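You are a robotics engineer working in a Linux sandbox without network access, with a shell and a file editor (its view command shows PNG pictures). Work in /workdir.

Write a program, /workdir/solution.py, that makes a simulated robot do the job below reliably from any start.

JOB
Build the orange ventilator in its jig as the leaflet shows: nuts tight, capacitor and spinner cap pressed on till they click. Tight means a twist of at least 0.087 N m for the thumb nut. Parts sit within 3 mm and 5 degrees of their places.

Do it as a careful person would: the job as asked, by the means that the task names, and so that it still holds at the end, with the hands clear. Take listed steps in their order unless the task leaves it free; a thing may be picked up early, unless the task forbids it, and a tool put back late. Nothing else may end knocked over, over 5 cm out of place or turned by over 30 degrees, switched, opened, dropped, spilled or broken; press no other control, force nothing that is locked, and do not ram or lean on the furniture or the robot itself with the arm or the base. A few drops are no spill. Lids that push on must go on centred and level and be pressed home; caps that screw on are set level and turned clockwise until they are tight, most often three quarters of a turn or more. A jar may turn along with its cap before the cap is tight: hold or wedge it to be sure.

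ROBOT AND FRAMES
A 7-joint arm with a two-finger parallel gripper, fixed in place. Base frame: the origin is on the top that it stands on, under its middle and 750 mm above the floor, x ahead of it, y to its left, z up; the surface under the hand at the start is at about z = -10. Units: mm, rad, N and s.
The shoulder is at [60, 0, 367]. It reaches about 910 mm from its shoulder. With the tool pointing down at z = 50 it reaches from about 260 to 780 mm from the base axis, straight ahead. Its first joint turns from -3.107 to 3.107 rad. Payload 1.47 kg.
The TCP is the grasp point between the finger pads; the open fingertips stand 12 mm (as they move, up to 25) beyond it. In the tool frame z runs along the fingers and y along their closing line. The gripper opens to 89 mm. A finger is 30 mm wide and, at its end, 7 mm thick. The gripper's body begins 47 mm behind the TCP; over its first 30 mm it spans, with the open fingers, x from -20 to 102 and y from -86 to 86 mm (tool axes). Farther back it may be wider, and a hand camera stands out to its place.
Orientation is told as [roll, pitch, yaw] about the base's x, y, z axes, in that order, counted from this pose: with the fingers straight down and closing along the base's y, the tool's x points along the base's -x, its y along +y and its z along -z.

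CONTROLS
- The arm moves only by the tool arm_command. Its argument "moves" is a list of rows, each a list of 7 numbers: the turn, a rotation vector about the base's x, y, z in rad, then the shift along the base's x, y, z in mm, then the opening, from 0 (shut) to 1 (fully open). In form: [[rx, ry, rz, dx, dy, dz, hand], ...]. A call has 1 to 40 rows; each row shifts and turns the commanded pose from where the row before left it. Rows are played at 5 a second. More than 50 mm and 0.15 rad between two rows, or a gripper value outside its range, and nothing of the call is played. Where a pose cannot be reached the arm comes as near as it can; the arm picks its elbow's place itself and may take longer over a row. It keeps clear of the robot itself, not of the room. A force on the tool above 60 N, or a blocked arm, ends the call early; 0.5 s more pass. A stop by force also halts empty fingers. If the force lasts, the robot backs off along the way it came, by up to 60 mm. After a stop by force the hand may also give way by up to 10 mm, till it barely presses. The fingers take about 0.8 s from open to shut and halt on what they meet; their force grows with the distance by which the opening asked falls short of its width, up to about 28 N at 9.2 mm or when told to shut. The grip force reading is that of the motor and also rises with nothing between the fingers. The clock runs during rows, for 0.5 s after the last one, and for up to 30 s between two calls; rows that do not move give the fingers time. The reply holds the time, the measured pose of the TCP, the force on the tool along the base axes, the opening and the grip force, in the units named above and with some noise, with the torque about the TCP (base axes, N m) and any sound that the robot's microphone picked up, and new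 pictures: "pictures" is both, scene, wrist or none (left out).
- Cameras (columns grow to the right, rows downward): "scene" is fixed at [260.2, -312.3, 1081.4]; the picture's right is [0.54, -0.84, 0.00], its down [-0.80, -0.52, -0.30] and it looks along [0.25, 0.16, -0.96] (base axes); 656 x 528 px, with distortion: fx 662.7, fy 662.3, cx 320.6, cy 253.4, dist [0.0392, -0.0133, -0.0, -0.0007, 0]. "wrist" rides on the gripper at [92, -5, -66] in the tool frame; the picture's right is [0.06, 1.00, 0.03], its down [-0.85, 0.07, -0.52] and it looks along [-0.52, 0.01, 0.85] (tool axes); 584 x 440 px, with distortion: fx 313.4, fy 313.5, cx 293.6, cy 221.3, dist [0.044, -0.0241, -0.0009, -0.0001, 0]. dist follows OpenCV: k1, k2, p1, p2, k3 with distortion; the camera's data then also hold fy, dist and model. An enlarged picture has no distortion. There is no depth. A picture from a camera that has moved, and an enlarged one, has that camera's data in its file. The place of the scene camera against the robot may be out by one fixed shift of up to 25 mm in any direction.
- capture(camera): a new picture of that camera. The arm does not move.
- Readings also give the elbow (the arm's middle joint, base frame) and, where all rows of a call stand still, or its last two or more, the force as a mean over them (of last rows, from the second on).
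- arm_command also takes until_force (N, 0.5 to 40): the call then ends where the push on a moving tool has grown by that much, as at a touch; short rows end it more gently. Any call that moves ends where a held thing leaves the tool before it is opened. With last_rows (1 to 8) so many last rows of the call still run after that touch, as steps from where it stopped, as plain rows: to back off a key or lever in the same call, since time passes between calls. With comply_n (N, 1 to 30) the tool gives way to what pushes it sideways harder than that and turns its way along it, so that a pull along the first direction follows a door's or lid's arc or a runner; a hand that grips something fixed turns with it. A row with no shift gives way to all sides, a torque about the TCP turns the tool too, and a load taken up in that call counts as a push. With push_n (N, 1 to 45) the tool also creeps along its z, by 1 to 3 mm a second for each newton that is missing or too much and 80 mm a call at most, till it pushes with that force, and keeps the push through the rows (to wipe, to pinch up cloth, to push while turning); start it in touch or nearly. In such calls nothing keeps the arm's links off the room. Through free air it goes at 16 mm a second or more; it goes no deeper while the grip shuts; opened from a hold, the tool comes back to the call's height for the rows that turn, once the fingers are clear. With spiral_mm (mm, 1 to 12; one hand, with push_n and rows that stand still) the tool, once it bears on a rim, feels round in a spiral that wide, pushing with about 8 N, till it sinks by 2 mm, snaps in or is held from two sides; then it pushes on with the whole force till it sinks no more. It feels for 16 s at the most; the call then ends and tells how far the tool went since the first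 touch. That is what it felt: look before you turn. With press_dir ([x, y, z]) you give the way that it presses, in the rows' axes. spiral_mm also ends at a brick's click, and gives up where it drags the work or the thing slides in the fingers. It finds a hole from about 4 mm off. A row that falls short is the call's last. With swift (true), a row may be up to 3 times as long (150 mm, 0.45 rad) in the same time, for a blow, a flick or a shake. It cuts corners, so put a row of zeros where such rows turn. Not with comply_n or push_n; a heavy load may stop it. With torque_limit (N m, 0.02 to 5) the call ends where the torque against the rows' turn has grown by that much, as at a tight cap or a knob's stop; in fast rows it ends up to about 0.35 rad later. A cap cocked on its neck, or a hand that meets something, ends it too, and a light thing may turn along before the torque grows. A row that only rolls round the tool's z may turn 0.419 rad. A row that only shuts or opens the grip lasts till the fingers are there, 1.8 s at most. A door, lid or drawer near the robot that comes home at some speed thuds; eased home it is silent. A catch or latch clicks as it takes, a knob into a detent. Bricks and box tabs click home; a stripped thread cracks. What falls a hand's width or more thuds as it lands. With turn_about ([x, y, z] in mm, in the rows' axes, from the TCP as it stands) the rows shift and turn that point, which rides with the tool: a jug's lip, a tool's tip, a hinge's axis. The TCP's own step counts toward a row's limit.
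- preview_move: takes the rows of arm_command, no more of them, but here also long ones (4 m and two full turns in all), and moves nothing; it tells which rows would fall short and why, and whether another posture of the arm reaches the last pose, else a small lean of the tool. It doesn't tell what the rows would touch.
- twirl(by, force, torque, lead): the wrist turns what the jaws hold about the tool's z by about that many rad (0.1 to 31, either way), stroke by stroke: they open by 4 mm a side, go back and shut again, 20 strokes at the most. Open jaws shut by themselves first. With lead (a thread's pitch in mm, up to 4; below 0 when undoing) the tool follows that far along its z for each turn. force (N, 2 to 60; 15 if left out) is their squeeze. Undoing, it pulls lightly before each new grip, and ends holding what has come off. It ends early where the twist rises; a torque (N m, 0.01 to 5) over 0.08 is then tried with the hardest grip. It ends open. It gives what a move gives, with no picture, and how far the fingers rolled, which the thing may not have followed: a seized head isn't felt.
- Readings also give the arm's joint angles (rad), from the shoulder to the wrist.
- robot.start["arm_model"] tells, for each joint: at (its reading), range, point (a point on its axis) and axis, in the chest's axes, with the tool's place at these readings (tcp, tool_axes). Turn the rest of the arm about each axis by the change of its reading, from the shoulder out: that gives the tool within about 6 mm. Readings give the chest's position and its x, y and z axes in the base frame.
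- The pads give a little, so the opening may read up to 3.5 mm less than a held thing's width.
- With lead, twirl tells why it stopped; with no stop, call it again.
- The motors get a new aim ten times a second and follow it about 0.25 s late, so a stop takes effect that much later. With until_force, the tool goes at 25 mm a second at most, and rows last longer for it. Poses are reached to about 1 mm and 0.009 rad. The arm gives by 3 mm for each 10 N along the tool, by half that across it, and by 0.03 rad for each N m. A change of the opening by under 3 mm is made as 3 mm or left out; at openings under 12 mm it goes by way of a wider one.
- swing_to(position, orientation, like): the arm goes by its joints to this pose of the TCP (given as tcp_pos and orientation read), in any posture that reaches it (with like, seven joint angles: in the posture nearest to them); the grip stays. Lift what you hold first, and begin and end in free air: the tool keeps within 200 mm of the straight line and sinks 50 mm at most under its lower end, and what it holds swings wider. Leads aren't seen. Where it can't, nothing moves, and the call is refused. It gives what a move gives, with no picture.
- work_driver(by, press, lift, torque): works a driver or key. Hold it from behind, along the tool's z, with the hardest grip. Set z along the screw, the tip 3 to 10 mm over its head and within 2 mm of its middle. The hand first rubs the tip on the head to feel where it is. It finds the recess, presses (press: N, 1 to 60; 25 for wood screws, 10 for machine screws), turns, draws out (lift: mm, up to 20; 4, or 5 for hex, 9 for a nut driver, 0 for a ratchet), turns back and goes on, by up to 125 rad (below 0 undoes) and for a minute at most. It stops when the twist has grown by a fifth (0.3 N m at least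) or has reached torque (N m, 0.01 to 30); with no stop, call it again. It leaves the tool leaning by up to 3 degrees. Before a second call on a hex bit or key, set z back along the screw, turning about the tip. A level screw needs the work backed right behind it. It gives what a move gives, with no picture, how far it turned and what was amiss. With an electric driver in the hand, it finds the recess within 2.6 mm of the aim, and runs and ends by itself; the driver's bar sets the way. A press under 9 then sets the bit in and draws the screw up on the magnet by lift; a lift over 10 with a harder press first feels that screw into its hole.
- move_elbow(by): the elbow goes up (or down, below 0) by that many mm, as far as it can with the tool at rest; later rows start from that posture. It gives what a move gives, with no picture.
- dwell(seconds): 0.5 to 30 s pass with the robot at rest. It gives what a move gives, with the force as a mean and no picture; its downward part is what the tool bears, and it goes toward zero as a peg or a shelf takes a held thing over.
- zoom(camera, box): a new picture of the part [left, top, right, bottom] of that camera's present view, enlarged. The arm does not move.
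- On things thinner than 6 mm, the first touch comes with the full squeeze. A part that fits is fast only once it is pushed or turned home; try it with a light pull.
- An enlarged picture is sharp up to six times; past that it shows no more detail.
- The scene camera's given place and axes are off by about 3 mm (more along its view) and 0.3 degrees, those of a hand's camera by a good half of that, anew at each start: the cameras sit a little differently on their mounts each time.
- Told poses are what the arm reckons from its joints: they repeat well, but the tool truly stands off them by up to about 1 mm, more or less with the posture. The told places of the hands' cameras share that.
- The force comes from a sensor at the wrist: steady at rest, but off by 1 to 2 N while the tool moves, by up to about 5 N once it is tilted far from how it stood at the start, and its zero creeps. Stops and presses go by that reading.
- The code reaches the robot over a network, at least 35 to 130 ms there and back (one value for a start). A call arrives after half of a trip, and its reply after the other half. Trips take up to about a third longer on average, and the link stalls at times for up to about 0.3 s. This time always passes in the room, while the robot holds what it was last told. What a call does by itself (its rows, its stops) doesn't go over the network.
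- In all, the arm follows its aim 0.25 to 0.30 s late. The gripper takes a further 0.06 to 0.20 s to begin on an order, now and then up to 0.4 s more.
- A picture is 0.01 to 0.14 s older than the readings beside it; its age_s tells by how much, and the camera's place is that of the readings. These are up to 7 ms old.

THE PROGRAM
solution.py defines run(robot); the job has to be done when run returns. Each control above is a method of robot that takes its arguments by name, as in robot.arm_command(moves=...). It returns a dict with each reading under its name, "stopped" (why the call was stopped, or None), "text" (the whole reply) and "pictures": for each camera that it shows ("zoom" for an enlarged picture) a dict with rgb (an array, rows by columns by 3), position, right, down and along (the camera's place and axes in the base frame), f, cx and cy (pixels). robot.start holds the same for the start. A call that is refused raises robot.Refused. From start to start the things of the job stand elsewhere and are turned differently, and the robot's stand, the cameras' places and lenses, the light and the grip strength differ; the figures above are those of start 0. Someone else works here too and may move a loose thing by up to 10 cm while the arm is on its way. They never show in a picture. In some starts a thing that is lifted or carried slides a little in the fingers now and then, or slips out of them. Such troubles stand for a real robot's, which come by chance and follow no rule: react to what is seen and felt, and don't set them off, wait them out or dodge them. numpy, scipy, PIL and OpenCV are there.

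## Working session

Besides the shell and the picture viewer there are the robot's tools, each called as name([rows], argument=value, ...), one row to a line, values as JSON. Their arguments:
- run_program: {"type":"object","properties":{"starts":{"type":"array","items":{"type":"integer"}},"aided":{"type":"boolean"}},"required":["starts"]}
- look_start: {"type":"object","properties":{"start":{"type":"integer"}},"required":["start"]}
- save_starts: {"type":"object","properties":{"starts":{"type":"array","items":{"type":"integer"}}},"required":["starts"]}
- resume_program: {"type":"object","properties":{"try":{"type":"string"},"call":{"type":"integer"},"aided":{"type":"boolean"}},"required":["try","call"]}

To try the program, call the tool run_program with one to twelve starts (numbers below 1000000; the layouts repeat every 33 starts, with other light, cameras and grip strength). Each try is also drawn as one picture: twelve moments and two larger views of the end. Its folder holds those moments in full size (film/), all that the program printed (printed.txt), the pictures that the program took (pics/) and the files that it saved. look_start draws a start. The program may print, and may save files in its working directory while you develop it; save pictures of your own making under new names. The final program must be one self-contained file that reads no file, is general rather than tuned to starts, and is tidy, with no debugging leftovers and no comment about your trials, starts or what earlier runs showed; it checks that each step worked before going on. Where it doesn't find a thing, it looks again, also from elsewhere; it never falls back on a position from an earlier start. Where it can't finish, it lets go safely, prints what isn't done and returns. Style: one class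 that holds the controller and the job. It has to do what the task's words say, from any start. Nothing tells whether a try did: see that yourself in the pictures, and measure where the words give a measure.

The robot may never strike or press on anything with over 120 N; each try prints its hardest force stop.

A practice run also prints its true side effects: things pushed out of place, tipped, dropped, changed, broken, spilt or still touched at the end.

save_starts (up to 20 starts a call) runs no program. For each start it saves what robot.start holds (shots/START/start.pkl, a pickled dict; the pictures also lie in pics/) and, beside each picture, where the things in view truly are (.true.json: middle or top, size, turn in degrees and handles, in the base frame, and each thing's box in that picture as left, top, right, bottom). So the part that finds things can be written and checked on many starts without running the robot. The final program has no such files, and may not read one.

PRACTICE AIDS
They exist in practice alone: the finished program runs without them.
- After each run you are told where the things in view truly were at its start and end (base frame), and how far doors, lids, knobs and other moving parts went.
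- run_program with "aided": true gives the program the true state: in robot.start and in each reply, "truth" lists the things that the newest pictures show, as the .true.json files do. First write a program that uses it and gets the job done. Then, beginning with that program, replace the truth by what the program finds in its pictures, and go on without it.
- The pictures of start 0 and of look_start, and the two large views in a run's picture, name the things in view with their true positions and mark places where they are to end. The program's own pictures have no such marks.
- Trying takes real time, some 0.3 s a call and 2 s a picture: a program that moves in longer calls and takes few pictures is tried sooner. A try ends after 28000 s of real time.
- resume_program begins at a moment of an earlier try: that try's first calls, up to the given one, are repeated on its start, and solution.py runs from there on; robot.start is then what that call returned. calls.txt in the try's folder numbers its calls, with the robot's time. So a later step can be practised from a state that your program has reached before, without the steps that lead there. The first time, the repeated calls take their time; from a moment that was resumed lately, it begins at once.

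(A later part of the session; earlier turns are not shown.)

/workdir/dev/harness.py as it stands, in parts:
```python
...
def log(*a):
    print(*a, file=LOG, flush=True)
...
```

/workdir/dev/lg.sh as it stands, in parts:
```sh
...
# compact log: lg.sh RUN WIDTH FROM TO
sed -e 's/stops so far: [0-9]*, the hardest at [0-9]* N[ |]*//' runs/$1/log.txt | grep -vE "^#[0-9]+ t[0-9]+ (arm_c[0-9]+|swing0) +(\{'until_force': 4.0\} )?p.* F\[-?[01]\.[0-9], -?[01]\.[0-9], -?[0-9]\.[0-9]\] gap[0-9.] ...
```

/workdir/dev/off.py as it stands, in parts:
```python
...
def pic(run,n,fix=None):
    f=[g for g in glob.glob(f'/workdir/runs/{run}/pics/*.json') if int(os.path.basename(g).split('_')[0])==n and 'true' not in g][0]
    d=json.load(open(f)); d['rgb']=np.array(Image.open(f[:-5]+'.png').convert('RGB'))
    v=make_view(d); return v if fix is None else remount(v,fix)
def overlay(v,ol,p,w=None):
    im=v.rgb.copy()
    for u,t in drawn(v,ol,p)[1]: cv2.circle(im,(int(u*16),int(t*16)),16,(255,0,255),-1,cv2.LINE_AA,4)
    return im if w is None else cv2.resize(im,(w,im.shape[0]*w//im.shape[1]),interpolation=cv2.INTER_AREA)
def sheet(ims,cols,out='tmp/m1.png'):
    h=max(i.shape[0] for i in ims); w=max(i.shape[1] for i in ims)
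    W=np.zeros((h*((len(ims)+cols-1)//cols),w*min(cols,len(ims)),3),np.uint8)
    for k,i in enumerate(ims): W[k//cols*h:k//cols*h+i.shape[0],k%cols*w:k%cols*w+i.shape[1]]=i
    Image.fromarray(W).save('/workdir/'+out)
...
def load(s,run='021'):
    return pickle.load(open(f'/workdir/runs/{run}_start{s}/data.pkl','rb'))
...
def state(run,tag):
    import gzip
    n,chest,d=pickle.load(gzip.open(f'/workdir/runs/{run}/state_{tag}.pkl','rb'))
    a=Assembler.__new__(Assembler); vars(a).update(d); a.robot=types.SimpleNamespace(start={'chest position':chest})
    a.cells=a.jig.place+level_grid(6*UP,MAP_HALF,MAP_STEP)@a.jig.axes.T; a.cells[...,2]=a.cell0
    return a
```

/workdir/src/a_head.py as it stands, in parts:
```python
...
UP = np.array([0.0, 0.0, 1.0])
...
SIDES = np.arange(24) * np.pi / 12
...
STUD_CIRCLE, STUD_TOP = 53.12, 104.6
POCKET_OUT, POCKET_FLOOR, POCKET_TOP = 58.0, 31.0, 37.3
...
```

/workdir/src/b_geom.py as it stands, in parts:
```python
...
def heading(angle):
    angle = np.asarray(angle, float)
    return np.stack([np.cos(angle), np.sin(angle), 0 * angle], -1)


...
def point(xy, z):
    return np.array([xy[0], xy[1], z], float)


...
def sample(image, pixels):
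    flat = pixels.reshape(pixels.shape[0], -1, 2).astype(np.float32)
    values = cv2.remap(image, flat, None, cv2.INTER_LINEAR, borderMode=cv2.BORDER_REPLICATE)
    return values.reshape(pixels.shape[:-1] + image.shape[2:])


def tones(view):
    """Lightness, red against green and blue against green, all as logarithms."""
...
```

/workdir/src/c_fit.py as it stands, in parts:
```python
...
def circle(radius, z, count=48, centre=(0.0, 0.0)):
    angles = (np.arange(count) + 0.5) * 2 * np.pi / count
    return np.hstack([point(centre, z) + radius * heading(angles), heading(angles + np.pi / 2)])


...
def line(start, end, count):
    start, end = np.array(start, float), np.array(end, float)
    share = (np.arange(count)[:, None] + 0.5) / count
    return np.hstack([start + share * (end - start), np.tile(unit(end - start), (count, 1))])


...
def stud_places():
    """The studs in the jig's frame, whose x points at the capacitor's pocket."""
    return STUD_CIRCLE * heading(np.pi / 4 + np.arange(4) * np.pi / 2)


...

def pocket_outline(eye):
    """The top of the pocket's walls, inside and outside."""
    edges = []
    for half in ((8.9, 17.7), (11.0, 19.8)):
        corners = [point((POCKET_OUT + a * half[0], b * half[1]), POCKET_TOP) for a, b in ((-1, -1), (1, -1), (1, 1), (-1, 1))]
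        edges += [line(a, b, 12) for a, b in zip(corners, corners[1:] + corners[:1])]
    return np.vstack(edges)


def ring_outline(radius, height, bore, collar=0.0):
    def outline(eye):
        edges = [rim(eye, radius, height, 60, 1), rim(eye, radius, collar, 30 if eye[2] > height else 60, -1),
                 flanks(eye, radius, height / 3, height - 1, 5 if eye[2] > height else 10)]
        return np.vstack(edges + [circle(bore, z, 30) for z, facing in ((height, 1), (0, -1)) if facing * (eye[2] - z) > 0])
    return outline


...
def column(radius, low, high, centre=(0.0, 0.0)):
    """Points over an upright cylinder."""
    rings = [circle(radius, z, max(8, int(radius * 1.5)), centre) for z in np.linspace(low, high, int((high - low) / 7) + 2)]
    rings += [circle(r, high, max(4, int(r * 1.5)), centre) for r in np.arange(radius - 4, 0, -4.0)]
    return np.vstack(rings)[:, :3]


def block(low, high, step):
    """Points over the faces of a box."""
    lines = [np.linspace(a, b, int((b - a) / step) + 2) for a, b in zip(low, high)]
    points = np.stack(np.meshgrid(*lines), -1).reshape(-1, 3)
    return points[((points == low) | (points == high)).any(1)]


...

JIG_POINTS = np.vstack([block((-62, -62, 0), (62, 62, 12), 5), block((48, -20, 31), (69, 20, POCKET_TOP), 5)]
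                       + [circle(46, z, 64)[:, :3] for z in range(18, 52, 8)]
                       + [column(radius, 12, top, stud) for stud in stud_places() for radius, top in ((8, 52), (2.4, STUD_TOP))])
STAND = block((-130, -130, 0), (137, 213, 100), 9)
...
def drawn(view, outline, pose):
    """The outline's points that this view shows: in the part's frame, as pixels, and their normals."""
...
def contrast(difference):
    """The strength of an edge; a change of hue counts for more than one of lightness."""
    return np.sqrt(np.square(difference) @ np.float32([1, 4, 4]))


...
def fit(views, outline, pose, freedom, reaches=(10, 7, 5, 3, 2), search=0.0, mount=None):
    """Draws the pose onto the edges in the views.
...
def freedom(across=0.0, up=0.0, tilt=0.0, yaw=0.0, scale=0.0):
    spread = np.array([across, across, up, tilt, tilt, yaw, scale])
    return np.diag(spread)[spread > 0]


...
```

View /workdir/tmp/m1.png

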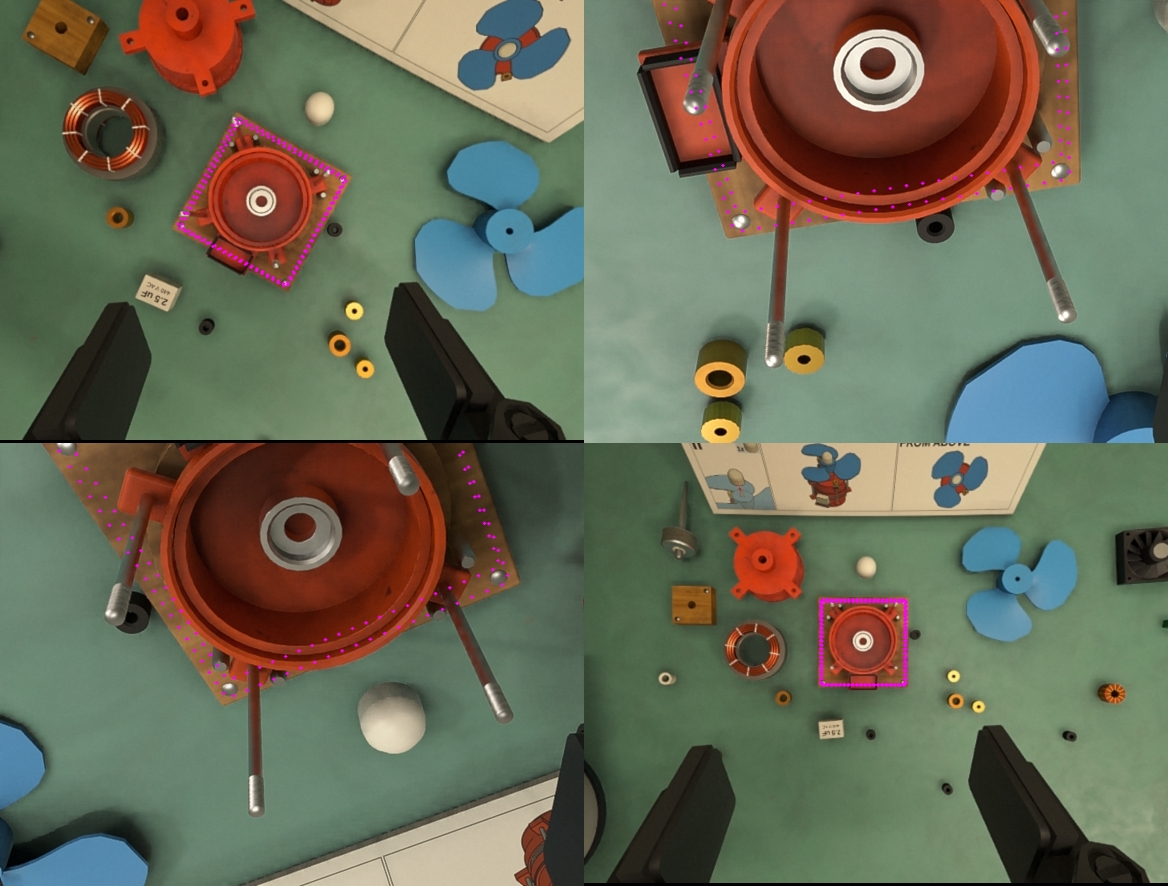

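```bash
cd /workdir && cat > tmp/p1.py <<'E'
exec(open('/workdir/dev/off.py').read())
ims=[]
for run in ('026_start8','026_start0'):
    a=state(run,'0'); print(a.jig.place,a.scale,a.table)
    ns=sorted(int(os.path.basename(g).split('_')[0]) for g in glob.glob(f'runs/{run}/pics/*.json') if 'true' not in g)
    ns=[n for n in ns if 0<n<34]
    print(ns)
    views=[pic(run,n,a.mount_fix) for n in ns[:7]]
    def mk(h,z):
        def ol(eye):
            c=[(h*x,h*y,z) for x,y in ((-1,-1),(1,-1),(1,1),(-1,1))]
            E=np.vstack([line(p,q,40) for p,q in zip(c,c[1:]+c[:1])])
            return E
        return ol
    best=[]
    for h in np.arange(60,72,.5):
        for z in np.arange(0,20,1.):
            s=0
            for v in views:
                l,px,nr=drawn(v,mk(h,z),a.jig)
                if len(l)==0: continue
                val=sample(tones(v),px[:,None]+np.array([-1.5,1.5])[None,:,None]*nr[:,None])
                s+=np.minimum(contrast(val[:,0]-val[:,1]),.4).sum()
            best.append((s,h,z))
    print(sorted(best)[::-1][:6])
    _,h,z=max(best)
    ims+=[overlay(v,mk(h,z),a.jig,400) for v in views[1:5]]
sheet(ims,4)
E
python3 tmp/p1.py
```

```text
[517.43 207.68  -7.37] 1.0428621143554244 -7.366634971709537
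[6, 7, 12, 17, 22, 27, 33]
[(np.float32(301.55753), np.float64(66.0), np.float64(11.0)), (np.float32(301.3245), np.float64(66.5), np.float64(10.0)), (np.float32(300.60403), np.float64(66.0), np.float64(10.0)), (np.float32(300.4143), np.float64(67.0), np.float64(8.0)), (np.float32(300.16595), np.float64(66.5), np.float64(9.0)), (np.float32(299.876), np.float64(67.0), np.float64(9.0))]
[515.64 -91.57 -10.47] 1.0052281216607115 -10.473129631432393
[7, 8, 13, 18, 23, 28]
[(np.float32(238.09845), np.float64(66.5), np.float64(10.0)), (np.float32(236.60591), np.float64(66.0), np.float64(11.0)), (np.float32(232.68524), np.float64(66.5), np.float64(9.0)), (np.float32(232.48508), np.float64(66.0), np.float64(10.0)), (np.float32(230.42639), np.float64(67.0), np.float64(8.0)), (np.float32(230.33986), np.float64(65.5), np.float64(12.0))]
```

View /workdir/tmp/m1.png

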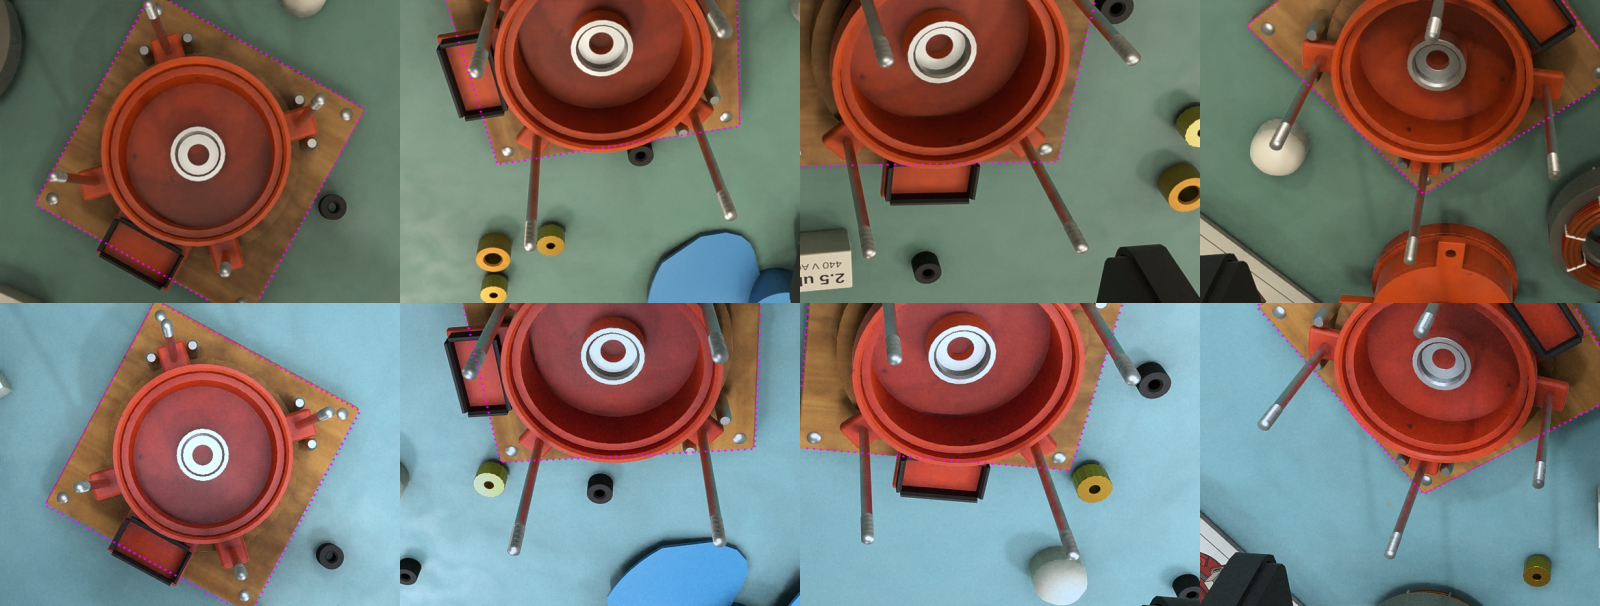

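```bash
cd /workdir && grep -n -B3 "met something" runs/026_start8/log.txt | cut -c1-230 | head -24; ls runs | grep 021 | tr '\n' ' '; python3 - <<'E'
exec(open('/workdir/dev/off.py').read())
d=load(8); print(type(d), list(d.keys()) if isinstance(d,dict) else [type(x) for x in d])
E
```

```text
454-  f77 measure grommet m0.92 at [598.89 211.25  -7.37] moved [-0.14 -0.52  0.  ] turn [ 0.  0. -0.] s1.054 true-est [ 0.1 -0.3  0.5] tilt 0 foot -7.0
455-#412 t596 arm_c3  p[605.2, 204.6, 39.1] e[-0.3,-0.0,-0.2] r[-2,2,3] F[-0.1, -0.4, 0.7] gap26.4 gf0.1 q3=0.2 stops so far: 1, the hardest at 60 N
456-#413 t598 arm_c5 {'until_force': 4.0} p[605.7, 204.4, 30.3] e[0.2,-0.2,7.2] r[-2,2,3] F[0.3, -1.1, 0.8] gap26.4 gf0.1 q3=0.2 stops so far: 1, the hardest at 60 N | stopped in row 5: the force on the tool changed by as much as 
457:  !! TROUBLE the fingers met something over the grommet
--
466-  f78 measure grommet m0.93 at [598.95 211.33  -7.37] moved [0.06 0.08 0.  ] turn [0. 0. 0.] s1.047 true-est [ 0.1 -0.3  0.5] tilt 0 foot -7.0
467-#423 t613 arm_c3  p[601.8, 211.1, 40.4] e[0.1,-0.2,0.3] r[0,-1,0] F[-0.1, -0.6, 0.4] gap26.8 gf0.1 q3=0.2 stops so far: 1, the hardest at 60 N
468-#424 t615 arm_c5 {'until_force': 4.0} p[602.5, 211.2, 25.7] e[0.8,-0.1,1.9] r[0,-1,0] F[-0.2, -1.1, 0.8] gap26.8 gf0.0 q3=0.2 stops so far: 1, the hardest at 60 N | stopped in row 5: the force on the tool changed by as much as
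469:  !! TROUBLE the fingers met something over the grommet
--
478-  f79 measure grommet m0.94 at [599.11 211.2   -7.37] moved [ 0.16 -0.14  0.  ] turn [ 0.  0. -0.] s1.056 true-est [-0.1 -0.2  0.5] tilt 0 foot -7.0
479-#434 t631 arm_c3  p[605.6, 204.3, 40.5] e[-0.2,-0.2,1.2] r[3,-1,1] F[-0.3, -1.0, 0.5] gap26.8 gf0.1 q3=0.2 stops so far: 1, the hardest at 60 N
480-#435 t632 arm_c5 {'until_force': 4.0} p[606.3, 203.9, 29.5] e[0.5,-0.6,6.4] r[2,0,2] F[-0.4, -0.8, 0.8] gap26.8 gf0.0 q3=0.2 stops so far: 1, the hardest at 60 N | stopped in row 5: the force on the tool changed by as much as 
481:  !! TROUBLE the fingers met something over the grommet
--
490-  f80 measure grommet m0.80 at [598.51 211.19  -7.37] moved [-0.6  -0.01  0.  ] turn [ 0.  0. -0.] s1.052 true-est [ 0.5 -0.2  0.5] tilt 0 foot -7.0
491-#445 t650 arm_c3  p[600.8, 210.8, 40.7] e[0.6,-0.4,0.7] r[-2,-2,2] F[-0.4, -0.8, 0.4] gap26.8 gf0.2 q3=-0.2 stops so far: 1, the hardest at 60 N
492-#446 t652 arm_c5 {'until_force': 4.0} p[601.3, 211.2, 26.5] e[1.1,0.0,2.8] r[0,-2,2] F[0.0, -0.3, 1.2] gap26.8 gf0.9 q3=-0.2 stops so far: 1, the hardest at 60 N | stopped in row 5: the force on the tool changed by as much as 
493:  !! TROUBLE the fingers met something over the grommet
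--
502-  f81 measure grommet m0.93 at [599.14 211.27  -7.37] moved [0.63 0.08 0.  ] turn [ 0.  0. -0.] s1.056 true-est [-0.1 -0.3  0.5] tilt 0 foot -7.0
503-#456 t669 arm_c3  p[605.9, 204.3, 39.5] e[0.1,-0.3,0.1] r[2,0,0] F[-0.3, -0.8, 0.4] gap26.8 gf0.1 q3=0.3 stops so far: 1, the hardest at 60 N
504-#457 t671 arm_c5 {'until_force': 4.0} p[607.2, 204.4, 28.5] e[1.4,-0.2,5.4] r[2,0,0] F[0.8, -1.3, 1.0] gap26.8 gf0.1 q3=0.3 stops so far: 1, the hardest at 60 N | stopped in row 5: the force on the tool changed by as much as w
505:  !! TROUBLE the fingers met something over the grommet
021_start0 021_start11 021_start13 021_start16 021_start18 021_start2 021_start5 021_start8 <class 'dict'> ['cal', 'dump', 'jig', 'bare', 'seen', 'tone', 'clutter']
```

```bash
cd /workdir && grep -n "stopped in row" runs/026_start8/log.txt | sed -e 's/stops so far[^|]*|//' -e 's/the force on the tool changed by as much as was asked//' | cut -c1-330 | head -40
```

```text
54:#59 t72 arm_c15 {'until_force': 2.5} p[54.5, 361.4, 18.1] e[0.3,1.3,7.9] r[2,0,2] F[0.1, 0.0, 0.1] gap19.9 gf0.2 q3=0.0 stopped in row 12: ; the commanded pose now lies on the row's line, as far along as the tool got
80:#81 t110 arm_c8 {'until_force': 2.5} p[117.0, 376.2, 26.5] e[0.5,0.5,5.0] r[-4,-2,1] F[0.0, 0.0, 0.3] gap35.2 gf27.7 q3=0.0 stopped in row 8: ; the commanded pose now lies on the row's line, as far along as the tool got
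101:#100 t136 arm_c6 {'until_force': 5.0} p[510.4, 137.8, 66.5] e[0.0,-0.1,8.8] r[1,0,-3] F[-0.7, 0.5, 2.0] gap35.2 gf27.9 q3=0.0 stopped in row 5: ; the commanded pose now lies on the row's line, as far along as the tool got
103:#102 t139 arm_c6 {'until_force': 5.0} p[512.0, 137.6, 66.6] e[0.5,-0.2,8.9] r[2,-2,-2] F[0.4, -0.2, 0.8] gap35.2 gf28.1 q3=0.0 stopped in row 5: ; the commanded pose now lies on the row's line, as far along as the tool got
105:#104 t141 arm_c6 {'until_force': 5.0} p[510.1, 140.5, 62.0] e[0.7,1.8,4.3] r[3,0,3] F[0.3, 2.3, 1.5] gap35.2 gf28.0 q3=-0.0 stopped in row 6: ; the commanded pose now lies on the row's line, as far along as the tool got
114:#112 t154 arm_c8 {'until_force': 2.0} p[512.4, 144.3, 77.6] e[1.3,0.3,5.8] r[-3,0,-3] F[0.1, 0.1, 0.2] gap0.0 gf22.6 q3=0.1 stopped in row 8: ; the commanded pose now lies on the row's line, as far along as the tool got
125:#123 t168 arm_c3  p[511.0, 131.7, 67.0] e[-2.4,-11.9,-9.1] r[-12,4,-13] F[-1.2, -0.8, 3.1] gap0.0 gf22.9 q3=0.1 heard: snap |  stopped in row 3: the force on the tool passed its limit at 60 N (the readings are from after the stop); the commanded pose is now the measured one
158:#153 t208 arm_c6 {'until_force': 6.0} p[516.4, 207.4, 46.7] e[0.3,-0.2,3.9] r[0,2,3] F[-0.6, -0.3, 0.1] gap21.1 gf28.0 q3=0.0  stopped in row 6: ; the commanded pose now lies on the row's line, as far along as the tool got
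185:#176 t243 arm_c14 {'until_force': 10.0} p[517.4, 207.8, 75.1] e[0.2,-0.0,5.6] r[-1,4,3] F[-0.5, 0.0, -5.0] gap72.5 gf27.2 q3=0.1  stopped in row 14: ; the commanded pose now lies on the row's line, as far along as the tool got
211:#198 t277 arm_c8 {'until_force': 2.5} p[182.4, 432.3, 23.9] e[0.5,0.5,5.1] r[-2,2,-2] F[-0.6, -0.3, -3.1] gap42.4 gf27.9 q3=-0.0  stopped in row 8: ; the commanded pose now lies on the row's line, as far along as the tool got
232:#217 t316 arm_c21 {'until_force': 6.0} p[528.9, 217.2, 92.0] e[-0.1,-0.1,4.3] r[-1,3,0] F[-0.4, -0.6, -2.4] gap9.6 gf28.2 q3=-0.0  stopped in row 21: ; the commanded pose now lies on the row's line, as far along as the tool got
287:#264 t391 arm_c35 {'until_force': 5.0} p[517.4, 207.8, 97.3] e[0.2,0.3,3.5] r[-3,2,-4] F[-0.6, -0.5, 1.0] gap21.6 gf27.8 q3=0.0  stopped in row 35: ; the commanded pose now lies on the row's line, as far along as the tool got
313:#286 t425 arm_c40 {'until_force': 12.0} p[518.8, 207.7, 135.5] e[1.1,0.1,31.0] r[-6,1,2] F[-1.3, -0.6, 1.2] gap29.5 gf27.7 q3=-0.1  stopped in row 34: ; the commanded pose now lies on the row's line, as far along as the tool got
315:#288 t428 arm_c15 {'until_force': 12.0} p[519.8, 207.9, 135.5] e[1.1,0.3,31.0] r[1,-1,3] F[-0.5, -0.6, 1.0] gap29.5 gf27.4 q3=-0.1  stopped in row 6: ; the commanded pose now lies on the row's line, as far along as the tool got
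317:#290 t432 arm_c15 {'until_force': 12.0} p[516.7, 208.0, 116.7] e[-0.2,-0.4,12.2] r[-4,1,4] F[-0.5, -0.6, 0.9] gap29.5 gf27.2 q3=-0.1  stopped in row 14: ; the commanded pose now lies on the row's line, as far along as the tool got
346:#315 t466 arm_c14 {'until_force': 3.5} p[555.1, 165.6, 127.3] e[0.4,0.6,24.8] r[1,-1,-3] F[-0.4, -0.4, 0.9] gap13.9 gf28.2 q3=0.1  stopped in row 6: ; the commanded pose now lies on the row's line, as far along as the tool got
348:#317 t468 arm_c13 {'until_force': 3.5} p[556.3, 164.9, 127.8] e[0.6,-0.1,25.3] r[1,-1,-3] F[-0.8, -0.1, 0.9] gap13.9 gf28.0 q3=0.1  stopped in row 4: ; the commanded pose now lies on the row's line, as far along as the tool got
350:#319 t470 arm_c13 {'until_force': 3.5} p[554.7, 165.8, 127.0] e[0.8,0.0,24.5] r[1,-1,-3] F[-0.4, -0.5, 0.9] gap13.9 gf27.8 q3=0.1  stopped in row 5: ; the commanded pose now lies on the row's line, as far along as the tool got
352:#321 t473 arm_c12 {'until_force': 3.5} p[556.0, 162.7, 128.2] e[1.2,-1.0,25.7] r[1,-1,-3] F[-0.4, -0.2, 1.2] gap13.9 gf28.2 q3=0.1  stopped in row 4: ; the commanded pose now lies on the row's line, as far along as the tool got
354:#323 t475 arm_c13 {'until_force': 3.5} p[556.1, 166.0, 127.8] e[0.5,-0.2,25.3] r[1,-1,-3] F[-0.7, -0.3, 1.0] gap13.9 gf28.0 q3=0.1  stopped in row 4: ; the commanded pose now lies on the row's line, as far along as the tool got
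356:#325 t479 arm_c13 {'until_force': 3.5} p[553.8, 165.0, 106.6] e[0.6,0.3,4.1] r[1,-1,-3] F[-0.6, -0.2, 1.4] gap13.9 gf28.3 q3=0.1  stopped in row 13: ; the commanded pose now lies on the row's line, as far along as the tool got
384:#349 t513 arm_c14 {'until_force': 3.5} p[560.9, 244.3, 126.4] e[-0.8,0.2,23.4] r[0,0,1] F[-0.4, -1.0, 0.7] gap14.8 gf27.9 q3=0.2  stopped in row 6: ; the commanded pose now lies on the row's line, as far along as the tool got
386:#351 t515 arm_c12 {'until_force': 3.5} p[563.4, 244.2, 128.0] e[0.7,0.1,25.0] r[1,-1,1] F[-0.5, -0.8, 1.1] gap14.8 gf27.5 q3=0.2  stopped in row 4: ; the commanded pose now lies on the row's line, as far along as the tool got
388:#353 t518 arm_c13 {'until_force': 3.5} p[560.8, 244.8, 127.3] e[-0.1,-0.1,24.3] r[0,0,1] F[-0.5, -0.6, 0.9] gap14.8 gf27.8 q3=0.2  stopped in row 5: ; the commanded pose now lies on the row's line, as far along as the tool got
390:#355 t520 arm_c13 {'until_force': 3.5} p[561.4, 243.3, 126.5] e[-0.5,0.4,23.5] r[0,0,1] F[-0.9, -0.6, 0.9] gap14.8 gf28.1 q3=0.2  stopped in row 5: ; the commanded pose now lies on the row's line, as far along as the tool got
392:#357 t522 arm_c12 {'until_force': 3.5} p[563.1, 245.8, 128.2] e[0.5,0.5,25.2] r[0,0,1] F[-0.7, -0.3, 1.3] gap14.8 gf28.0 q3=0.2  stopped in row 4: ; the commanded pose now lies on the row's line, as far along as the tool got
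394:#359 t527 arm_c13 {'until_force': 3.5} p[560.4, 243.7, 106.5] e[0.2,-0.2,3.5] r[1,-1,1] F[-0.6, -0.9, 1.1] gap14.8 gf27.7 q3=0.2  stopped in row 13: ; the commanded pose now lies on the row's line, as far along as the tool got
421:#382 t555 arm_c8 {'until_force': 2.5} p[591.3, 5.0, 21.4] e[0.3,-0.5,4.2] r[0,1,0] F[-0.5, -0.3, 1.2] gap14.4 gf28.0 q3=-0.0  stopped in row 8: ; the commanded pose now lies on the row's line, as far along as the tool got
441:#400 t577 arm_c14 {'until_force': 3.5} p[482.7, 250.0, 106.8] e[-0.5,0.5,4.6] r[-3,-1,1] F[-0.1, -0.3, 0.6] gap14.4 gf27.7 q3=0.1  stopped in row 14: ; the commanded pose now lies on the row's line, as far along as the tool got
456:#413 t598 arm_c5 {'until_force': 4.0} p[605.7, 204.4, 30.3] e[0.2,-0.2,7.2] r[-2,2,3] F[0.3, -1.1, 0.8] gap26.4 gf0.1 q3=0.2  stopped in row 5: ; the commanded pose now lies on the row's line, as far along as the tool got
468:#424 t615 arm_c5 {'until_force': 4.0} p[602.5, 211.2, 25.7] e[0.8,-0.1,1.9] r[0,-1,0] F[-0.2, -1.1, 0.8] gap26.8 gf0.0 q3=0.2  stopped in row 5: ; the commanded pose now lies on the row's line, as far along as the tool got
480:#435 t632 arm_c5 {'until_force': 4.0} p[606.3, 203.9, 29.5] e[0.5,-0.6,6.4] r[2,0,2] F[-0.4, -0.8, 0.8] gap26.8 gf0.0 q3=0.2  stopped in row 5: ; the commanded pose now lies on the row's line, as far along as the tool got
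492:#446 t652 arm_c5 {'until_force': 4.0} p[601.3, 211.2, 26.5] e[1.1,0.0,2.8] r[0,-2,2] F[0.0, -0.3, 1.2] gap26.8 gf0.9 q3=-0.2  stopped in row 5: ; the commanded pose now lies on the row's line, as far along as the tool got
504:#457 t671 arm_c5 {'until_force': 4.0} p[607.2, 204.4, 28.5] e[1.4,-0.2,5.4] r[2,0,0] F[0.8, -1.3, 1.0] gap26.8 gf0.1 q3=0.3  stopped in row 5: ; the commanded pose now lies on the row's line, as far along as the tool got
```

```bash
cd /workdir && sed -n 112,128p runs/026_start8/log.txt | sed -e 's/stops so far[^|]*|\?//' | cut -c1-150; echo; grep -n -A16 "until_force': 2.0" runs/026_start0/log.txt | head -20| sed -e 's/stops so far[^|]*|\?//' | cut -c1-150; grep -l "push_n" runs/*/log.txt runs/*/printed.txt runs/*/calls.txt 2>/dev/null | tr '\n' ' '
```

```text
#110 t150 arm_c12  p[510.6, 143.8, 155.9] e[-0.5,-0.2,-0.5] r[-3,0,-4] F[0.1, 0.0, -0.5] gap0.0 gf22.2 q3=0.2 
#111 t152 arm_c3  p[510.5, 143.8, 88.0] e[-0.6,-0.2,0.2] r[-3,0,-3] F[-0.1, -0.1, -0.2] gap0.0 gf23.4 q3=0.1 
#112 t154 arm_c8 {'until_force': 2.0} p[512.4, 144.3, 77.6] e[1.3,0.3,5.8] r[-3,0,-3] F[0.1, 0.1, 0.2] gap0.0 gf22.6 q3=0.1 stopped in row 8: the forc
#113 t155 arm_c3  p[512.5, 144.3, 77.6] e[0.1,0.0,0.0] r[-2,-4,-2] F[0.5, 0.1, 3.1] gap0.0 gf22.2 q3=0.1 
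#114 t156 arm_c3  p[512.8, 144.2, 77.5] e[0.3,-0.1,-0.1] r[-2,-2,-4] F[-1.3, -0.7, 7.6] gap0.0 gf21.9 q3=0.1 
#115 t157 arm_c3  p[513.2, 144.1, 77.3] e[0.4,-0.1,-0.2] r[-1,0,-5] F[-2.8, -1.3, 11.6] gap0.0 gf22.3 q3=0.1 
#116 t159 arm_c3  p[513.2, 144.1, 77.2] e[0.0,0.0,-0.1] r[0,-3,-4] F[-2.8, -1.4, 15.3] gap0.0 gf22.0 q3=0.1 
#117 t160 arm_c3  p[513.8, 143.8, 76.8] e[0.6,-0.3,-0.4] r[0,-3,-4] F[-2.8, -2.3, 17.2] gap0.0 gf21.6 q3=0.1 
#118 t161 arm_c3  p[513.8, 143.7, 76.7] e[0.0,-0.1,-0.1] r[1,-5,-3] F[-3.6, -1.9, 20.7] gap0.0 gf22.4 q3=0.1 
#119 t162 arm_c3  p[513.7, 143.5, 76.6] e[-0.1,-0.2,-0.1] r[3,-7,-3] F[-3.6, -1.9, 23.9] gap0.0 gf21.9 q3=0.1 
#120 t164 arm_c3  p[513.7, 143.4, 76.5] e[0.0,-0.1,-0.1] r[4,-9,-3] F[-4.0, -1.4, 27.5] gap0.0 gf22.2 q3=0.1 
#121 t165 arm_c3  p[513.6, 143.3, 76.3] e[-0.1,-0.1,-0.2] r[9,-13,-1] F[-3.5, -1.3, 30.7] gap0.0 gf21.9 q3=0.1 
#122 t166 arm_c3  p[513.4, 143.6, 76.1] e[-0.2,0.3,-0.2] r[-1,-2,0] F[-4.7, -1.8, 34.2] gap0.0 gf21.8 q3=0.1 
#123 t168 arm_c3  p[511.0, 131.7, 67.0] e[-2.4,-11.9,-9.1] r[-12,4,-13] F[-1.2, -0.8, 3.1] gap0.0 gf22.9 q3=0.1 heard: snap |  stopped in row 3: the f
#124 t169 arm_c6  p[510.0, 132.5, 113.5] e[-1.0,0.8,-0.5] r[0,0,0] F[0.0, -0.1, -0.2] gap0.0 gf22.6 q3=0.2 
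#125 t171 arm_c1  p[510.4, 132.1, 113.2] e[0.4,-0.4,-0.3] r[0,0,0] F[-0.4, -0.2, 0.0] gap49.6 gf0.0 q3=0.2 
  f13 seen_seated capacitor m0.40 at [510.94 144.11  27.76] moved [-0.11  0.16  0.3 ] turn [0. 0. 0.] s1.043 true-est [-0.9  3.9 -1.5] tilt 0 foot 26.

133:#129 t178 arm_c7 {'until_force': 2.0} p[477.6, -139.4, 71.7] e[0.4,0.4,5.1] r[2,2,1] F[-0.3, 0.0, 1.3] gap0.0 gf23.2 q3=-0.0 stopped in row 7: the
134-#130 t180 arm_c3  p[477.6, -139.7, 71.5] e[0.0,-0.3,-0.2] r[2,2,0] F[-1.2, 0.2, 4.7] gap0.0 gf22.6 q3=-0.0 
135-#131 t181 arm_c3  p[477.5, -140.5, 71.1] e[-0.1,-0.8,-0.4] r[3,4,0] F[-3.5, 0.0, 9.4] gap0.0 gf22.8 q3=-0.0 
136-#132 t182 arm_c3  p[476.6, -141.4, 70.1] e[-0.9,-0.9,-1.0] r[1,1,-2] F[-2.9, -1.6, 10.5] gap0.0 gf23.0 q3=-0.0 
137-#133 t183 arm_c3  p[475.4, -143.2, 69.0] e[-1.2,-1.8,-1.1] r[0,4,-2] F[-4.7, -2.7, 12.3] gap0.0 gf22.2 q3=-0.0 
138-#134 t184 arm_c3  p[473.9, -145.0, 67.0] e[-1.5,-1.8,-2.0] r[-1,3,-4] F[-5.0, -4.1, 12.1] gap0.0 gf22.3 q3=-0.0 
139-#135 t185 arm_c3  p[473.7, -144.8, 64.7] e[-0.2,0.2,-2.3] r[0,0,-2] F[-3.6, -2.4, 11.0] gap0.0 gf23.4 q3=-0.0 
140-#136 t187 arm_c3  p[473.9, -145.1, 64.6] e[0.2,-0.3,-0.1] r[-1,-2,-2] F[-4.8, -2.3, 15.3] gap0.0 gf22.6 q3=-0.0 
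141-#137 t188 arm_c3  p[471.9, -148.3, 63.0] e[-2.0,-3.2,-1.6] r[-3,0,-4] F[-5.8, -4.1, 16.6] gap0.0 gf22.3 q3=-0.0 
142-#138 t189 arm_c3  p[469.8, -150.3, 61.3] e[-2.1,-2.0,-1.7] r[-5,0,-7] F[-6.4, -6.5, 16.2] gap0.0 gf22.9 q3=-0.0 
143-#139 t190 arm_c3  p[467.9, -152.6, 58.9] e[-1.9,-2.3,-2.4] r[-6,1,-7] F[-7.2, -7.7, 15.5] gap0.0 gf22.2 q3=-0.0 
144-#140 t191 arm_c3  p[467.9, -153.2, 58.6] e[0.0,-0.6,-0.3] r[-3,0,-7] F[-5.9, -5.2, 19.2] gap0.0 gf23.6 q3=-0.0 
145-#141 t192 arm_c3  p[468.1, -153.8, 58.1] e[0.2,-0.6,-0.5] r[-1,-2,-4] F[-5.8, -4.4, 22.9] gap0.0 gf22.0 q3=-0.0 
146-#142 t194 arm_c6  p[465.1, -148.3, 96.4] e[-3.0,5.5,-10.7] r[1,2,0] F[0.2, 0.3, 0.0] gap0.0 gf23.0 q3=-0.0 
147-#143 t196 arm_c1  p[465.2, -148.3, 96.3] e[0.1,0.0,-0.1] r[2,2,0] F[0.2, 0.2, 0.1] gap49.9 gf0.1 q3=-0.0 
148-  !! TROUBLE the capacitor does not click
149-#144 t197 arm_c4  p[465.4, -148.4, 126.9] e[0.2,-0.1,0.6] r[1,2,0] F[-0.1, 0.2, -0.3] gap49.9 gf0.2 q3=-0.0 
runs/017_start3/log.txt runs/025_start0/log.txt 
```

```bash
cd /workdir && grep -h -B1 -A2 "push_n" runs/017_start3/log.txt runs/025_start0/log.txt | sed -e 's/stops so far[^|]*|\?//' | cut -c1-330 | head -24; grep -l "snap" runs/*/log.txt runs/*/printed.txt | tr '\n' ' '
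```

```text
== state capon at call 290
#291 t471 arm_c5 {'push_n': 15} p[529.1, -105.7, 159.0] e[2.1,-0.5,0.0] r[0,-4,1] F[-2.9, 0.2, 14.3] gap28.0 gf27.8 q3=0.1 
  foot 134.1153307624406
#292 t472 arm_c5 {'push_n': 25} p[529.9, -106.4, 158.5] e[0.8,-0.7,-0.5] r[-4,-6,1] F[-6.6, -0.2, 23.5] gap28.0 gf27.3 q3=0.1 
  foot 133.61598309446288
#293 t474 arm_c5 {'push_n': 35} p[530.6, -106.7, 158.2] e[0.7,-0.3,-0.3] r[-3,-11,1] F[-10.7, 1.1, 34.6] gap28.0 gf28.0 q3=0.1 
  foot 133.3168164599334
#294 t476 arm_c5 {'push_n': 45} p[532.2, -107.8, 149.5] e[1.6,-1.1,-8.7] r[-5,-14,1] F[-11.1, -0.2, 39.7] gap28.0 gf28.2 q3=0.1 heard: snap
  foot 124.61824717036512
#295 t478 arm_c1  p[531.2, -107.3, 149.4] e[-1.0,0.5,-0.1] r[0,0,0] F[0.2, 0.2, -0.1] gap36.0 gf0.1 q3=0.1 
--
#127 t170 arm_c7 {'until_force': 5.0} p[476.1, -141.2, 58.2] e[0.8,-0.3,6.3] r[-4,-3,4] F[0.2, 0.0, 0.8] gap34.6 gf27.1 q3=-0.0 stopped in row 6: the force on the tool changed by as much as was asked; the commanded pose now lies on the row's line, as far along as the tool got
#128 t187 arm_c3 {'push_n': 11.0, 'spiral_mm': 3} p[474.4, -149.0, 53.0] e[-1.7,-7.8,-5.2] r[16,-21,37] F[1.0, 0.7, 6.9] gap34.6 gf27.3 q3=0.0 the tool went since the first touch: [-1.9, -6.4, -4.7]
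#129 t188 arm_c2 {'until_force': 9.0} p[474.3, -149.2, 52.9] e[-0.1,-0.2,1.0] r[2,-2,2] F[0.2, 0.8, 9.2] gap34.6 gf27.9 q3=0.0 
  put capacitor foot 28.2 (home 31.0) aside [-0.56 -7.52]
runs/017_start3/log.txt runs/026_start8/log.txt 
```

```bash
cd /workdir && grep -h -B3 -A1 "twirl" runs/*/log.txt | sed -e 's/stops so far[^|]*|\?//' | cut -c1-420 | tail -32; grep -n "sight_seat" runs/026_start*/log.txt | cut -c1-150 | head -14
```

```text
fingers rolled: 18.85
strokes: 7
#197 t421 twirl0 {'by': 31, 'force': 15, 'torque': 0.12, 'lead': 0.8} p[528.1, -157.5, 119.7] e[-0.5,0.1,-2.1] r[-3,-1,-9] F[0.2, 0.4, 0.1] gap25.2 gf0.1 q3=-0.7 fingers rolled: 18.85 | strokes: 7
time: 421.3
--
chest axes: [[1.0, 0.0, 0.0], [0.0, 1.0, 0.0], [0.0, 0.0, 1.0]]
fingers rolled: 18.85
strokes: 7
#199 t447 twirl0 {'by': 31, 'force': 15, 'torque': 0.12, 'lead': 0.8} p[528.9, -157.8, 119.2] e[0.8,-0.3,-0.5] r[-1,-8,494] F[-0.1, 0.5, -0.1] gap25.2 gf0.0 q3=-0.7 fingers rolled: 2.723 | strokes: 3 | stopped: the twist at the wrist rose to the torque asked for
time: 447.0
--
strokes: 3
stopped: the twist at the wrist rose to the torque asked for
== state tight at call 200
#201 t459 twirl0 {'by': 3, 'force': 25, 'torque': 0.12, 'lead': 0.8} p[528.9, -157.9, 119.0] e[0.0,-0.1,-0.2] r[1,0,-148] F[-0.1, 0.5, 0.1] gap25.2 gf0.0 q3=-0.7 fingers rolled: 0.017 | strokes: 2 | stopped: the twist at the wrist rose to the torque asked for
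[-0.05, -0.03, -0.02]
#202 t478 twirl0 {'by': 3, 'force': 25, 'torque': 0.16, 'lead': 0.8} p[528.5, -157.5, 119.1] e[-0.4,0.4,0.1] r[-13,-17,1768] F[0.1, 0.4, 0.0] gap24.8 gf0.1 q3=-0.4 fingers rolled: 0.175 | strokes: 2 | stopped: the twist at the wrist rose to the torque asked for
[-0.05, 0.01, 0.0]
#203 t490 twirl0 {'by': 3, 'force': 25, 'torque': 0.2, 'lead': 0.8} p[528.5, -157.6, 119.1] e[0.0,-0.1,0.0] r[0,0,-131] F[0.0, 0.2, -0.1] gap25.5 gf0.1 q3=-0.4 fingers rolled: 0.017 | strokes: 2 | stopped: the twist at the wrist rose to the torque asked for
[-0.01, 0.0, -0.01]
#204 t503 twirl0 {'by': 3, 'force': 25, 'torque': 0.3, 'lead': 0.8} p[528.4, -157.7, 118.7] e[-0.1,-0.1,-0.4] r[1,2,-342] F[0.1, 0.1, 0.1] gap25.5 gf0.1 q3=-0.4 fingers rolled: 0.017 | strokes: 2 | stopped: the twist at the wrist rose to the torque asked for
[0.0, 0.01, 0.01]
#205 t522 twirl0 {'by': 3, 'force': 25, 'torque': 0.45, 'lead': 0.8} p[528.7, -157.3, 118.5] e[0.3,0.4,-0.2] r[13,1,-908] F[-0.1, 0.3, 0.1] gap25.9 gf0.0 q3=-0.6 fingers rolled: 3.002 | strokes: 3
[-0.02, -0.01, -0.01]
#206 t546 twirl0 {'by': 3, 'force': 25, 'torque': 0.7, 'lead': 0.8} p[527.0, -157.2, 119.2] e[-1.7,0.1,0.7] r[-1,-4,152] F[0.0, 0.2, 0.0] gap25.9 gf0.0 q3=-0.6 fingers rolled: 3.002 | strokes: 3
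[-0.02, 0.0, 0.0]
--
#226 t367 arm_c1  p[529.7, -157.7, 124.0] e[0.4,-0.5,-0.1] r[0,0,0] F[-0.3, 0.2, 0.2] gap16.4 gf27.6 q3=0.5 
#227 t369 arm_c13 {'torque_limit': 0.06} p[529.6, -157.6, 123.9] e[-0.1,0.1,-0.1] r[0,0,-986] F[0.1, 0.0, 0.3] gap16.4 gf28.0 q3=0.3 stopped in row 3: the torque grew by the amount asked; the commanded pose is now the measured one
   q [-0.66  0.44  0.34  2.14 -0.26  0.6  -1.5 ] [-0.06, 0.0, -0.06]
#228 t384 twirl0 {'by': 6, 'force': 15, 'torque': 0.16, 'lead': 0.7} p[529.6, -157.0, 123.8] e[0.0,0.6,-0.1] r[0,0,164] F[0.0, 0.4, 0.1] gap24.8 gf0.0 q3=0.4 fingers rolled: 0.75 | strokes: 2 | stopped: the twist at the wrist rose to the torque asked for
#230 t385 arm_c3  p[529.2, -157.0, 173.9] e[-0.4,0.0,0.1] r[0,0,1] F[0.1, 0.4, 0.2] gap24.8 gf0.1 q3=0.4 
runs/026_start0/log.txt:121:  f17 sight_seat  m0.66 at [513.84 -94.41 -10.47] moved [-1.79 -2.84  0.  ] turn [0. 0. 0.] s1.005 
runs/026_start8/log.txt:99:  f12 sight_seat  m0.45 at [517.02 204.15  -7.37] moved [-0.41 -3.53  0.  ] turn [0. 0. 0.] s1.043 
runs/026_start8/log.txt:156:  f19 sight_seat  m0.43 at [516.18 207.52  -7.37] moved [-0.83  3.37  0.  ] turn [0. 0. 0.] s1.043 
runs/026_start8/log.txt:183:  f25 sight_seat  m0.34 at [516.52 207.6   -7.37] moved [0.34 0.08 0.  ] turn [0. 0. 0.] s1.043 
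runs/026_start8/log.txt:230:  f35 sight_seat  m0.42 at [517.38 207.66  -7.37] moved [0.86 0.05 0.  ] turn [0. 0. 0.] s1.043 
runs/026_start8/log.txt:258:  f41 sight_seat  m0.91 at [516.89 207.36  16.51] moved [-0.49 -0.3   0.  ] turn [0. 0. 0.] s1.043 
runs/026_start8/log.txt:285:  f47 sight_seat  m0.86 at [516.73 207.18  16.51] moved [-0.16 -0.18  0.  ] turn [0. 0. 0.] s1.043 
runs/026_start8/log.txt:311:  f53 sight_seat  m0.44 at [517.36 207.6   -7.37] moved [0.63 0.41 0.  ] turn [0. 0. 0.] s1.043 
runs/026_start8/log.txt:344:  f59 sight_seat  m0.79 at [518.01 207.85  -7.37] moved [0.65 0.25 0.  ] turn [0. 0. 0.] s1.043 
runs/026_start8/log.txt:382:  f65 sight_seat  m0.68 at [517.2  207.39  -7.37] moved [-0.81 -0.45  0.  ] turn [0. 0. 0.] s1.043 
runs/026_start8/log.txt:439:  f75 sight_seat  m0.75 at [517.15 206.31  -7.37] moved [-0.06 -1.09  0.  ] turn [0. 0. 0.] s1.043 
```

```bash
cd /workdir && python3 - <<'E'
import re
p='src/c_fit.py'; s=open(p).read()
old=s[s.index('def pocket_outline(eye):'):s.index('def ring_outline')]
new='''def pocket_outline(eye):
    """The contours of the pocket's four dark walls."""
    edges, middle = [], point((POCKET_OUT, 0), 0)
    for out, inner, half in zip(heading(SIDES[::6]), (8.9, 17.7) * 2, (16, 7) * 2):
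        beyond, along = (eye - middle) @ out, np.cross(UP, out) * half
        for face, seen in ((inner, beyond < inner), (inner + 2.1, beyond > inner + 2.1)):
            centre = middle + face * out + (POCKET_FLOOR if seen else POCKET_TOP) * UP
            edges.append(line(centre - along, centre + along, half))
    return np.vstack(edges)


'''
s=s.replace(old,new)
s=s.replace('''JIG_POINTS = np.vstack([block((-62, -62, 0), (62, 62, 12), 5), block((48, -20, 31), (69, 20, POCKET_TOP), 5)]
                       + [circle(46, z, 64)[:, :3] for z in range(18, 52, 8)]
                       + [column(radius, 12, top, stud) for stud in stud_places() for radius, top in ((8, 52), (2.4, STUD_TOP))])''',
'''JIG_POINTS = np.vstack([block((-66.5, -66.5, 0), (66.5, 66.5, 11), 4), block((48, -21, 27), (70, 21, POCKET_TOP), 5)]
                       + [circle(46, z, 64)[:, :3] for z in range(18, 52, 8)]
                       + [column(radius, 12, top, stud) for stud in stud_places()
                          for radius, top in ((13, 30), (9, 52), (2.4, STUD_TOP))])''')
open(p,'w').write(s)
E
cat > tmp/p1.py <<'E'
exec(open('/workdir/dev/off.py').read())
ims=[]
for run,f in (('026_start8',12),('026_start0',17)):
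    a=state(run,'0')
    L=open(f'runs/{run}/log.txt').read().split('\n')
    i=[k for k,l in enumerate(L) if f' f{f} sight_seat' in l][0]
    n=[int(l.split()[0][1:]) for l in L[:i] if l.startswith('#')][-1]+2
    v=pic(run,n,a.mount_fix)
    for se in (0,3):
        r=fit([v],pocket_outline,a.jig,freedom(across=1.5),(7,5,3,2),search=se)
        print(run,n,se,r.match,r.place-a.jig.place)
    ims+=[overlay(v,pocket_outline,a.jig,420),overlay(v,pocket_outline,r,420)]
sheet(ims,4)
E
python3 tmp/p1.py
```

```text
Traceback (most recent call last):
  File "/workdir/tmp/p1.py", line 8, in <module>
    v=pic(run,n,a.mount_fix)
  File "<string>", line 12, in pic
IndexError: list index out of range
```

View /workdir/tmp/m1.png

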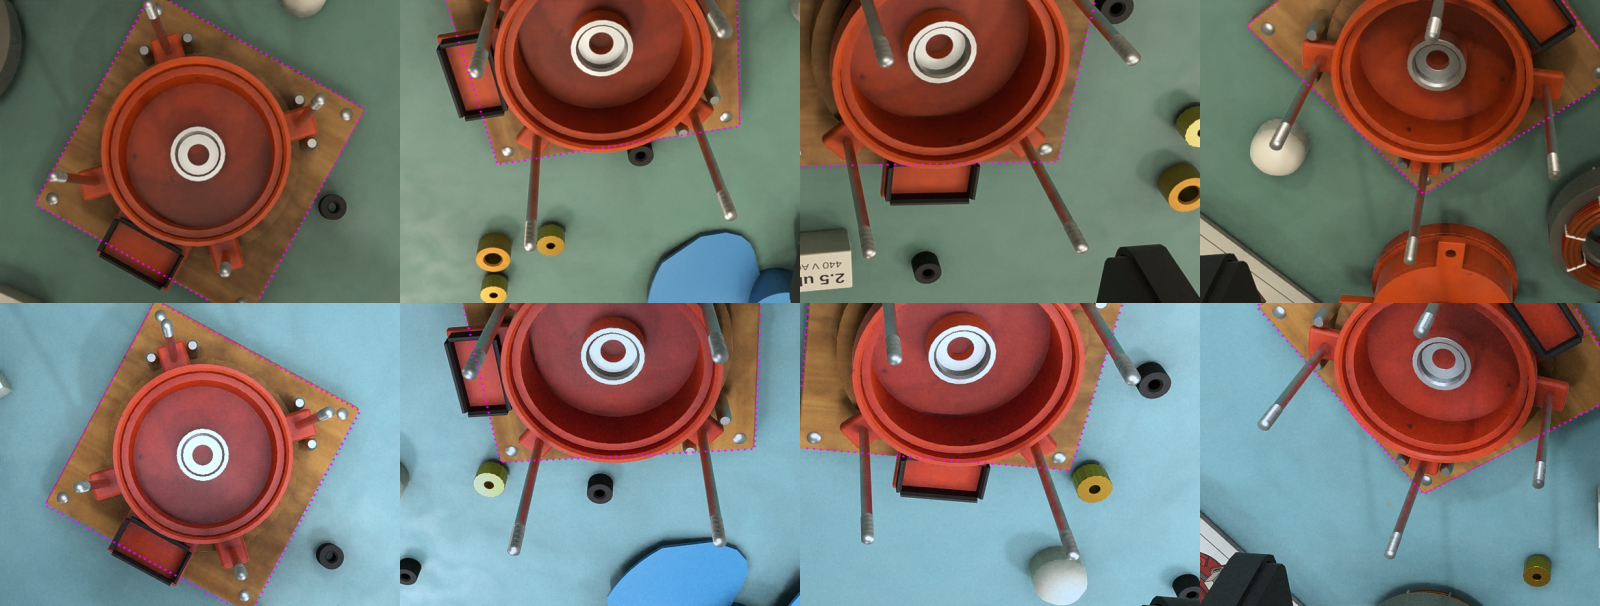

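```bash
cd /workdir && for r in 026_start8 026_start0 025_start0; do ls runs/$r/pics | grep png | sed 's/_.*//' | tr '\n' ' ' | cut -c1-400; echo; done; grep -B4 " f12 sight_seat" runs/026_start8/log.txt | cut -c1-90;  grep -B4 " f17 sight_seat" runs/026_start0/log.txt | cut -c1-90
```

```text
000 000 006 007 012 017 022 027 033 034 035 036 037 038 039 040 042 043 044 045 046 047 048 049 053 054 055 059 060 061 062 063 077 081 086 095 105 110 117 118 150 156 160 161 162 168 172 178 179 184 189 193 198 203 204 210 214 218 222 229 239 243 249 250 255 261 265 269 275 276 281 286 289 293 300 301 306 310 314 318 323 324 336 340 345 349 354 355 371 376 380 385 390 391 407 412 416 420 425 434 

000 000 007 008 013 018 023 028 035 036 037 038 039 040 041 043 044 045 046 047 048 049 050 051 052 053 054 055 056 060 061 065 066 067 068 069 079 084 088 095 105 107 112 119 130 134 140 141 177 183 189 192 193 194 197 198 202 203 204 207 210 211 215 216 217 218 221 222 223 228 232 235 236 237 238 243 244 249 250 251 260 266 271 275 276 277 280 281 284 285 286 289 293 294 297 298 299 300 303 304 

000 000 007 008 013 018 023 028 035 036 037 038 039 040 041 043 044 045 046 047 048 049 050 051 052 053 054 055 056 060 061 065 066 067 068 078 083 087 095 105 106 109 111 116 122 132 133 138 142 148 149 175 181 184 189 193 198 199 205 209 213 217 222 223 229 233 234 235 236 237 240 241 245 246 247 253 254 257 258 262 267 272 273 278 284 

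#95 t132 swing0  p[510.8, 141.7, 166.3] e[-0.1,0.7,0.5] r[0,3,-1] F[0.0, 0.1, -0.5] gap35.
#96 t133 arm_c3  p[510.3, 141.5, 83.5] e[-0.5,-0.6,-1.3] r[2,0,-1] F[-0.2, 0.0, -0.5] gap3
  f10 check_load capacitor m0.25 at [510.98 146.97  49.04] moved [0.01 0.02 0.  ] turn [0.
  f11 check_load capacitor m0.70 at [510.94 147.07  49.01] moved [-0.03  0.12 -0.04] turn 
  f12 sight_seat  m0.45 at [517.02 204.15  -7.37] moved [-0.41 -3.53  0.  ] turn [0. 0. 0.
#115 t161 arm_c5  p[475.3, -139.4, 159.5] e[-0.2,0.5,-0.3] r[-2,3,0] F[-0.1, 0.1, -0.1] ga
#116 t162 arm_c3  p[475.9, -139.7, 80.7] e[0.4,0.2,-0.4] r[-2,1,2] F[-0.1, 0.2, 0.1] gap34
  f15 check_load capacitor m0.23 at [ 479.41 -136.76   44.72] moved [-0.    0.01  0.  ] tu
  f16 check_load capacitor m0.78 at [ 479.05 -137.     45.28] moved [-0.36 -0.23  0.57] tu
  f17 sight_seat  m0.66 at [513.84 -94.41 -10.47] moved [-1.79 -2.84  0.  ] turn [0. 0. 0.
```

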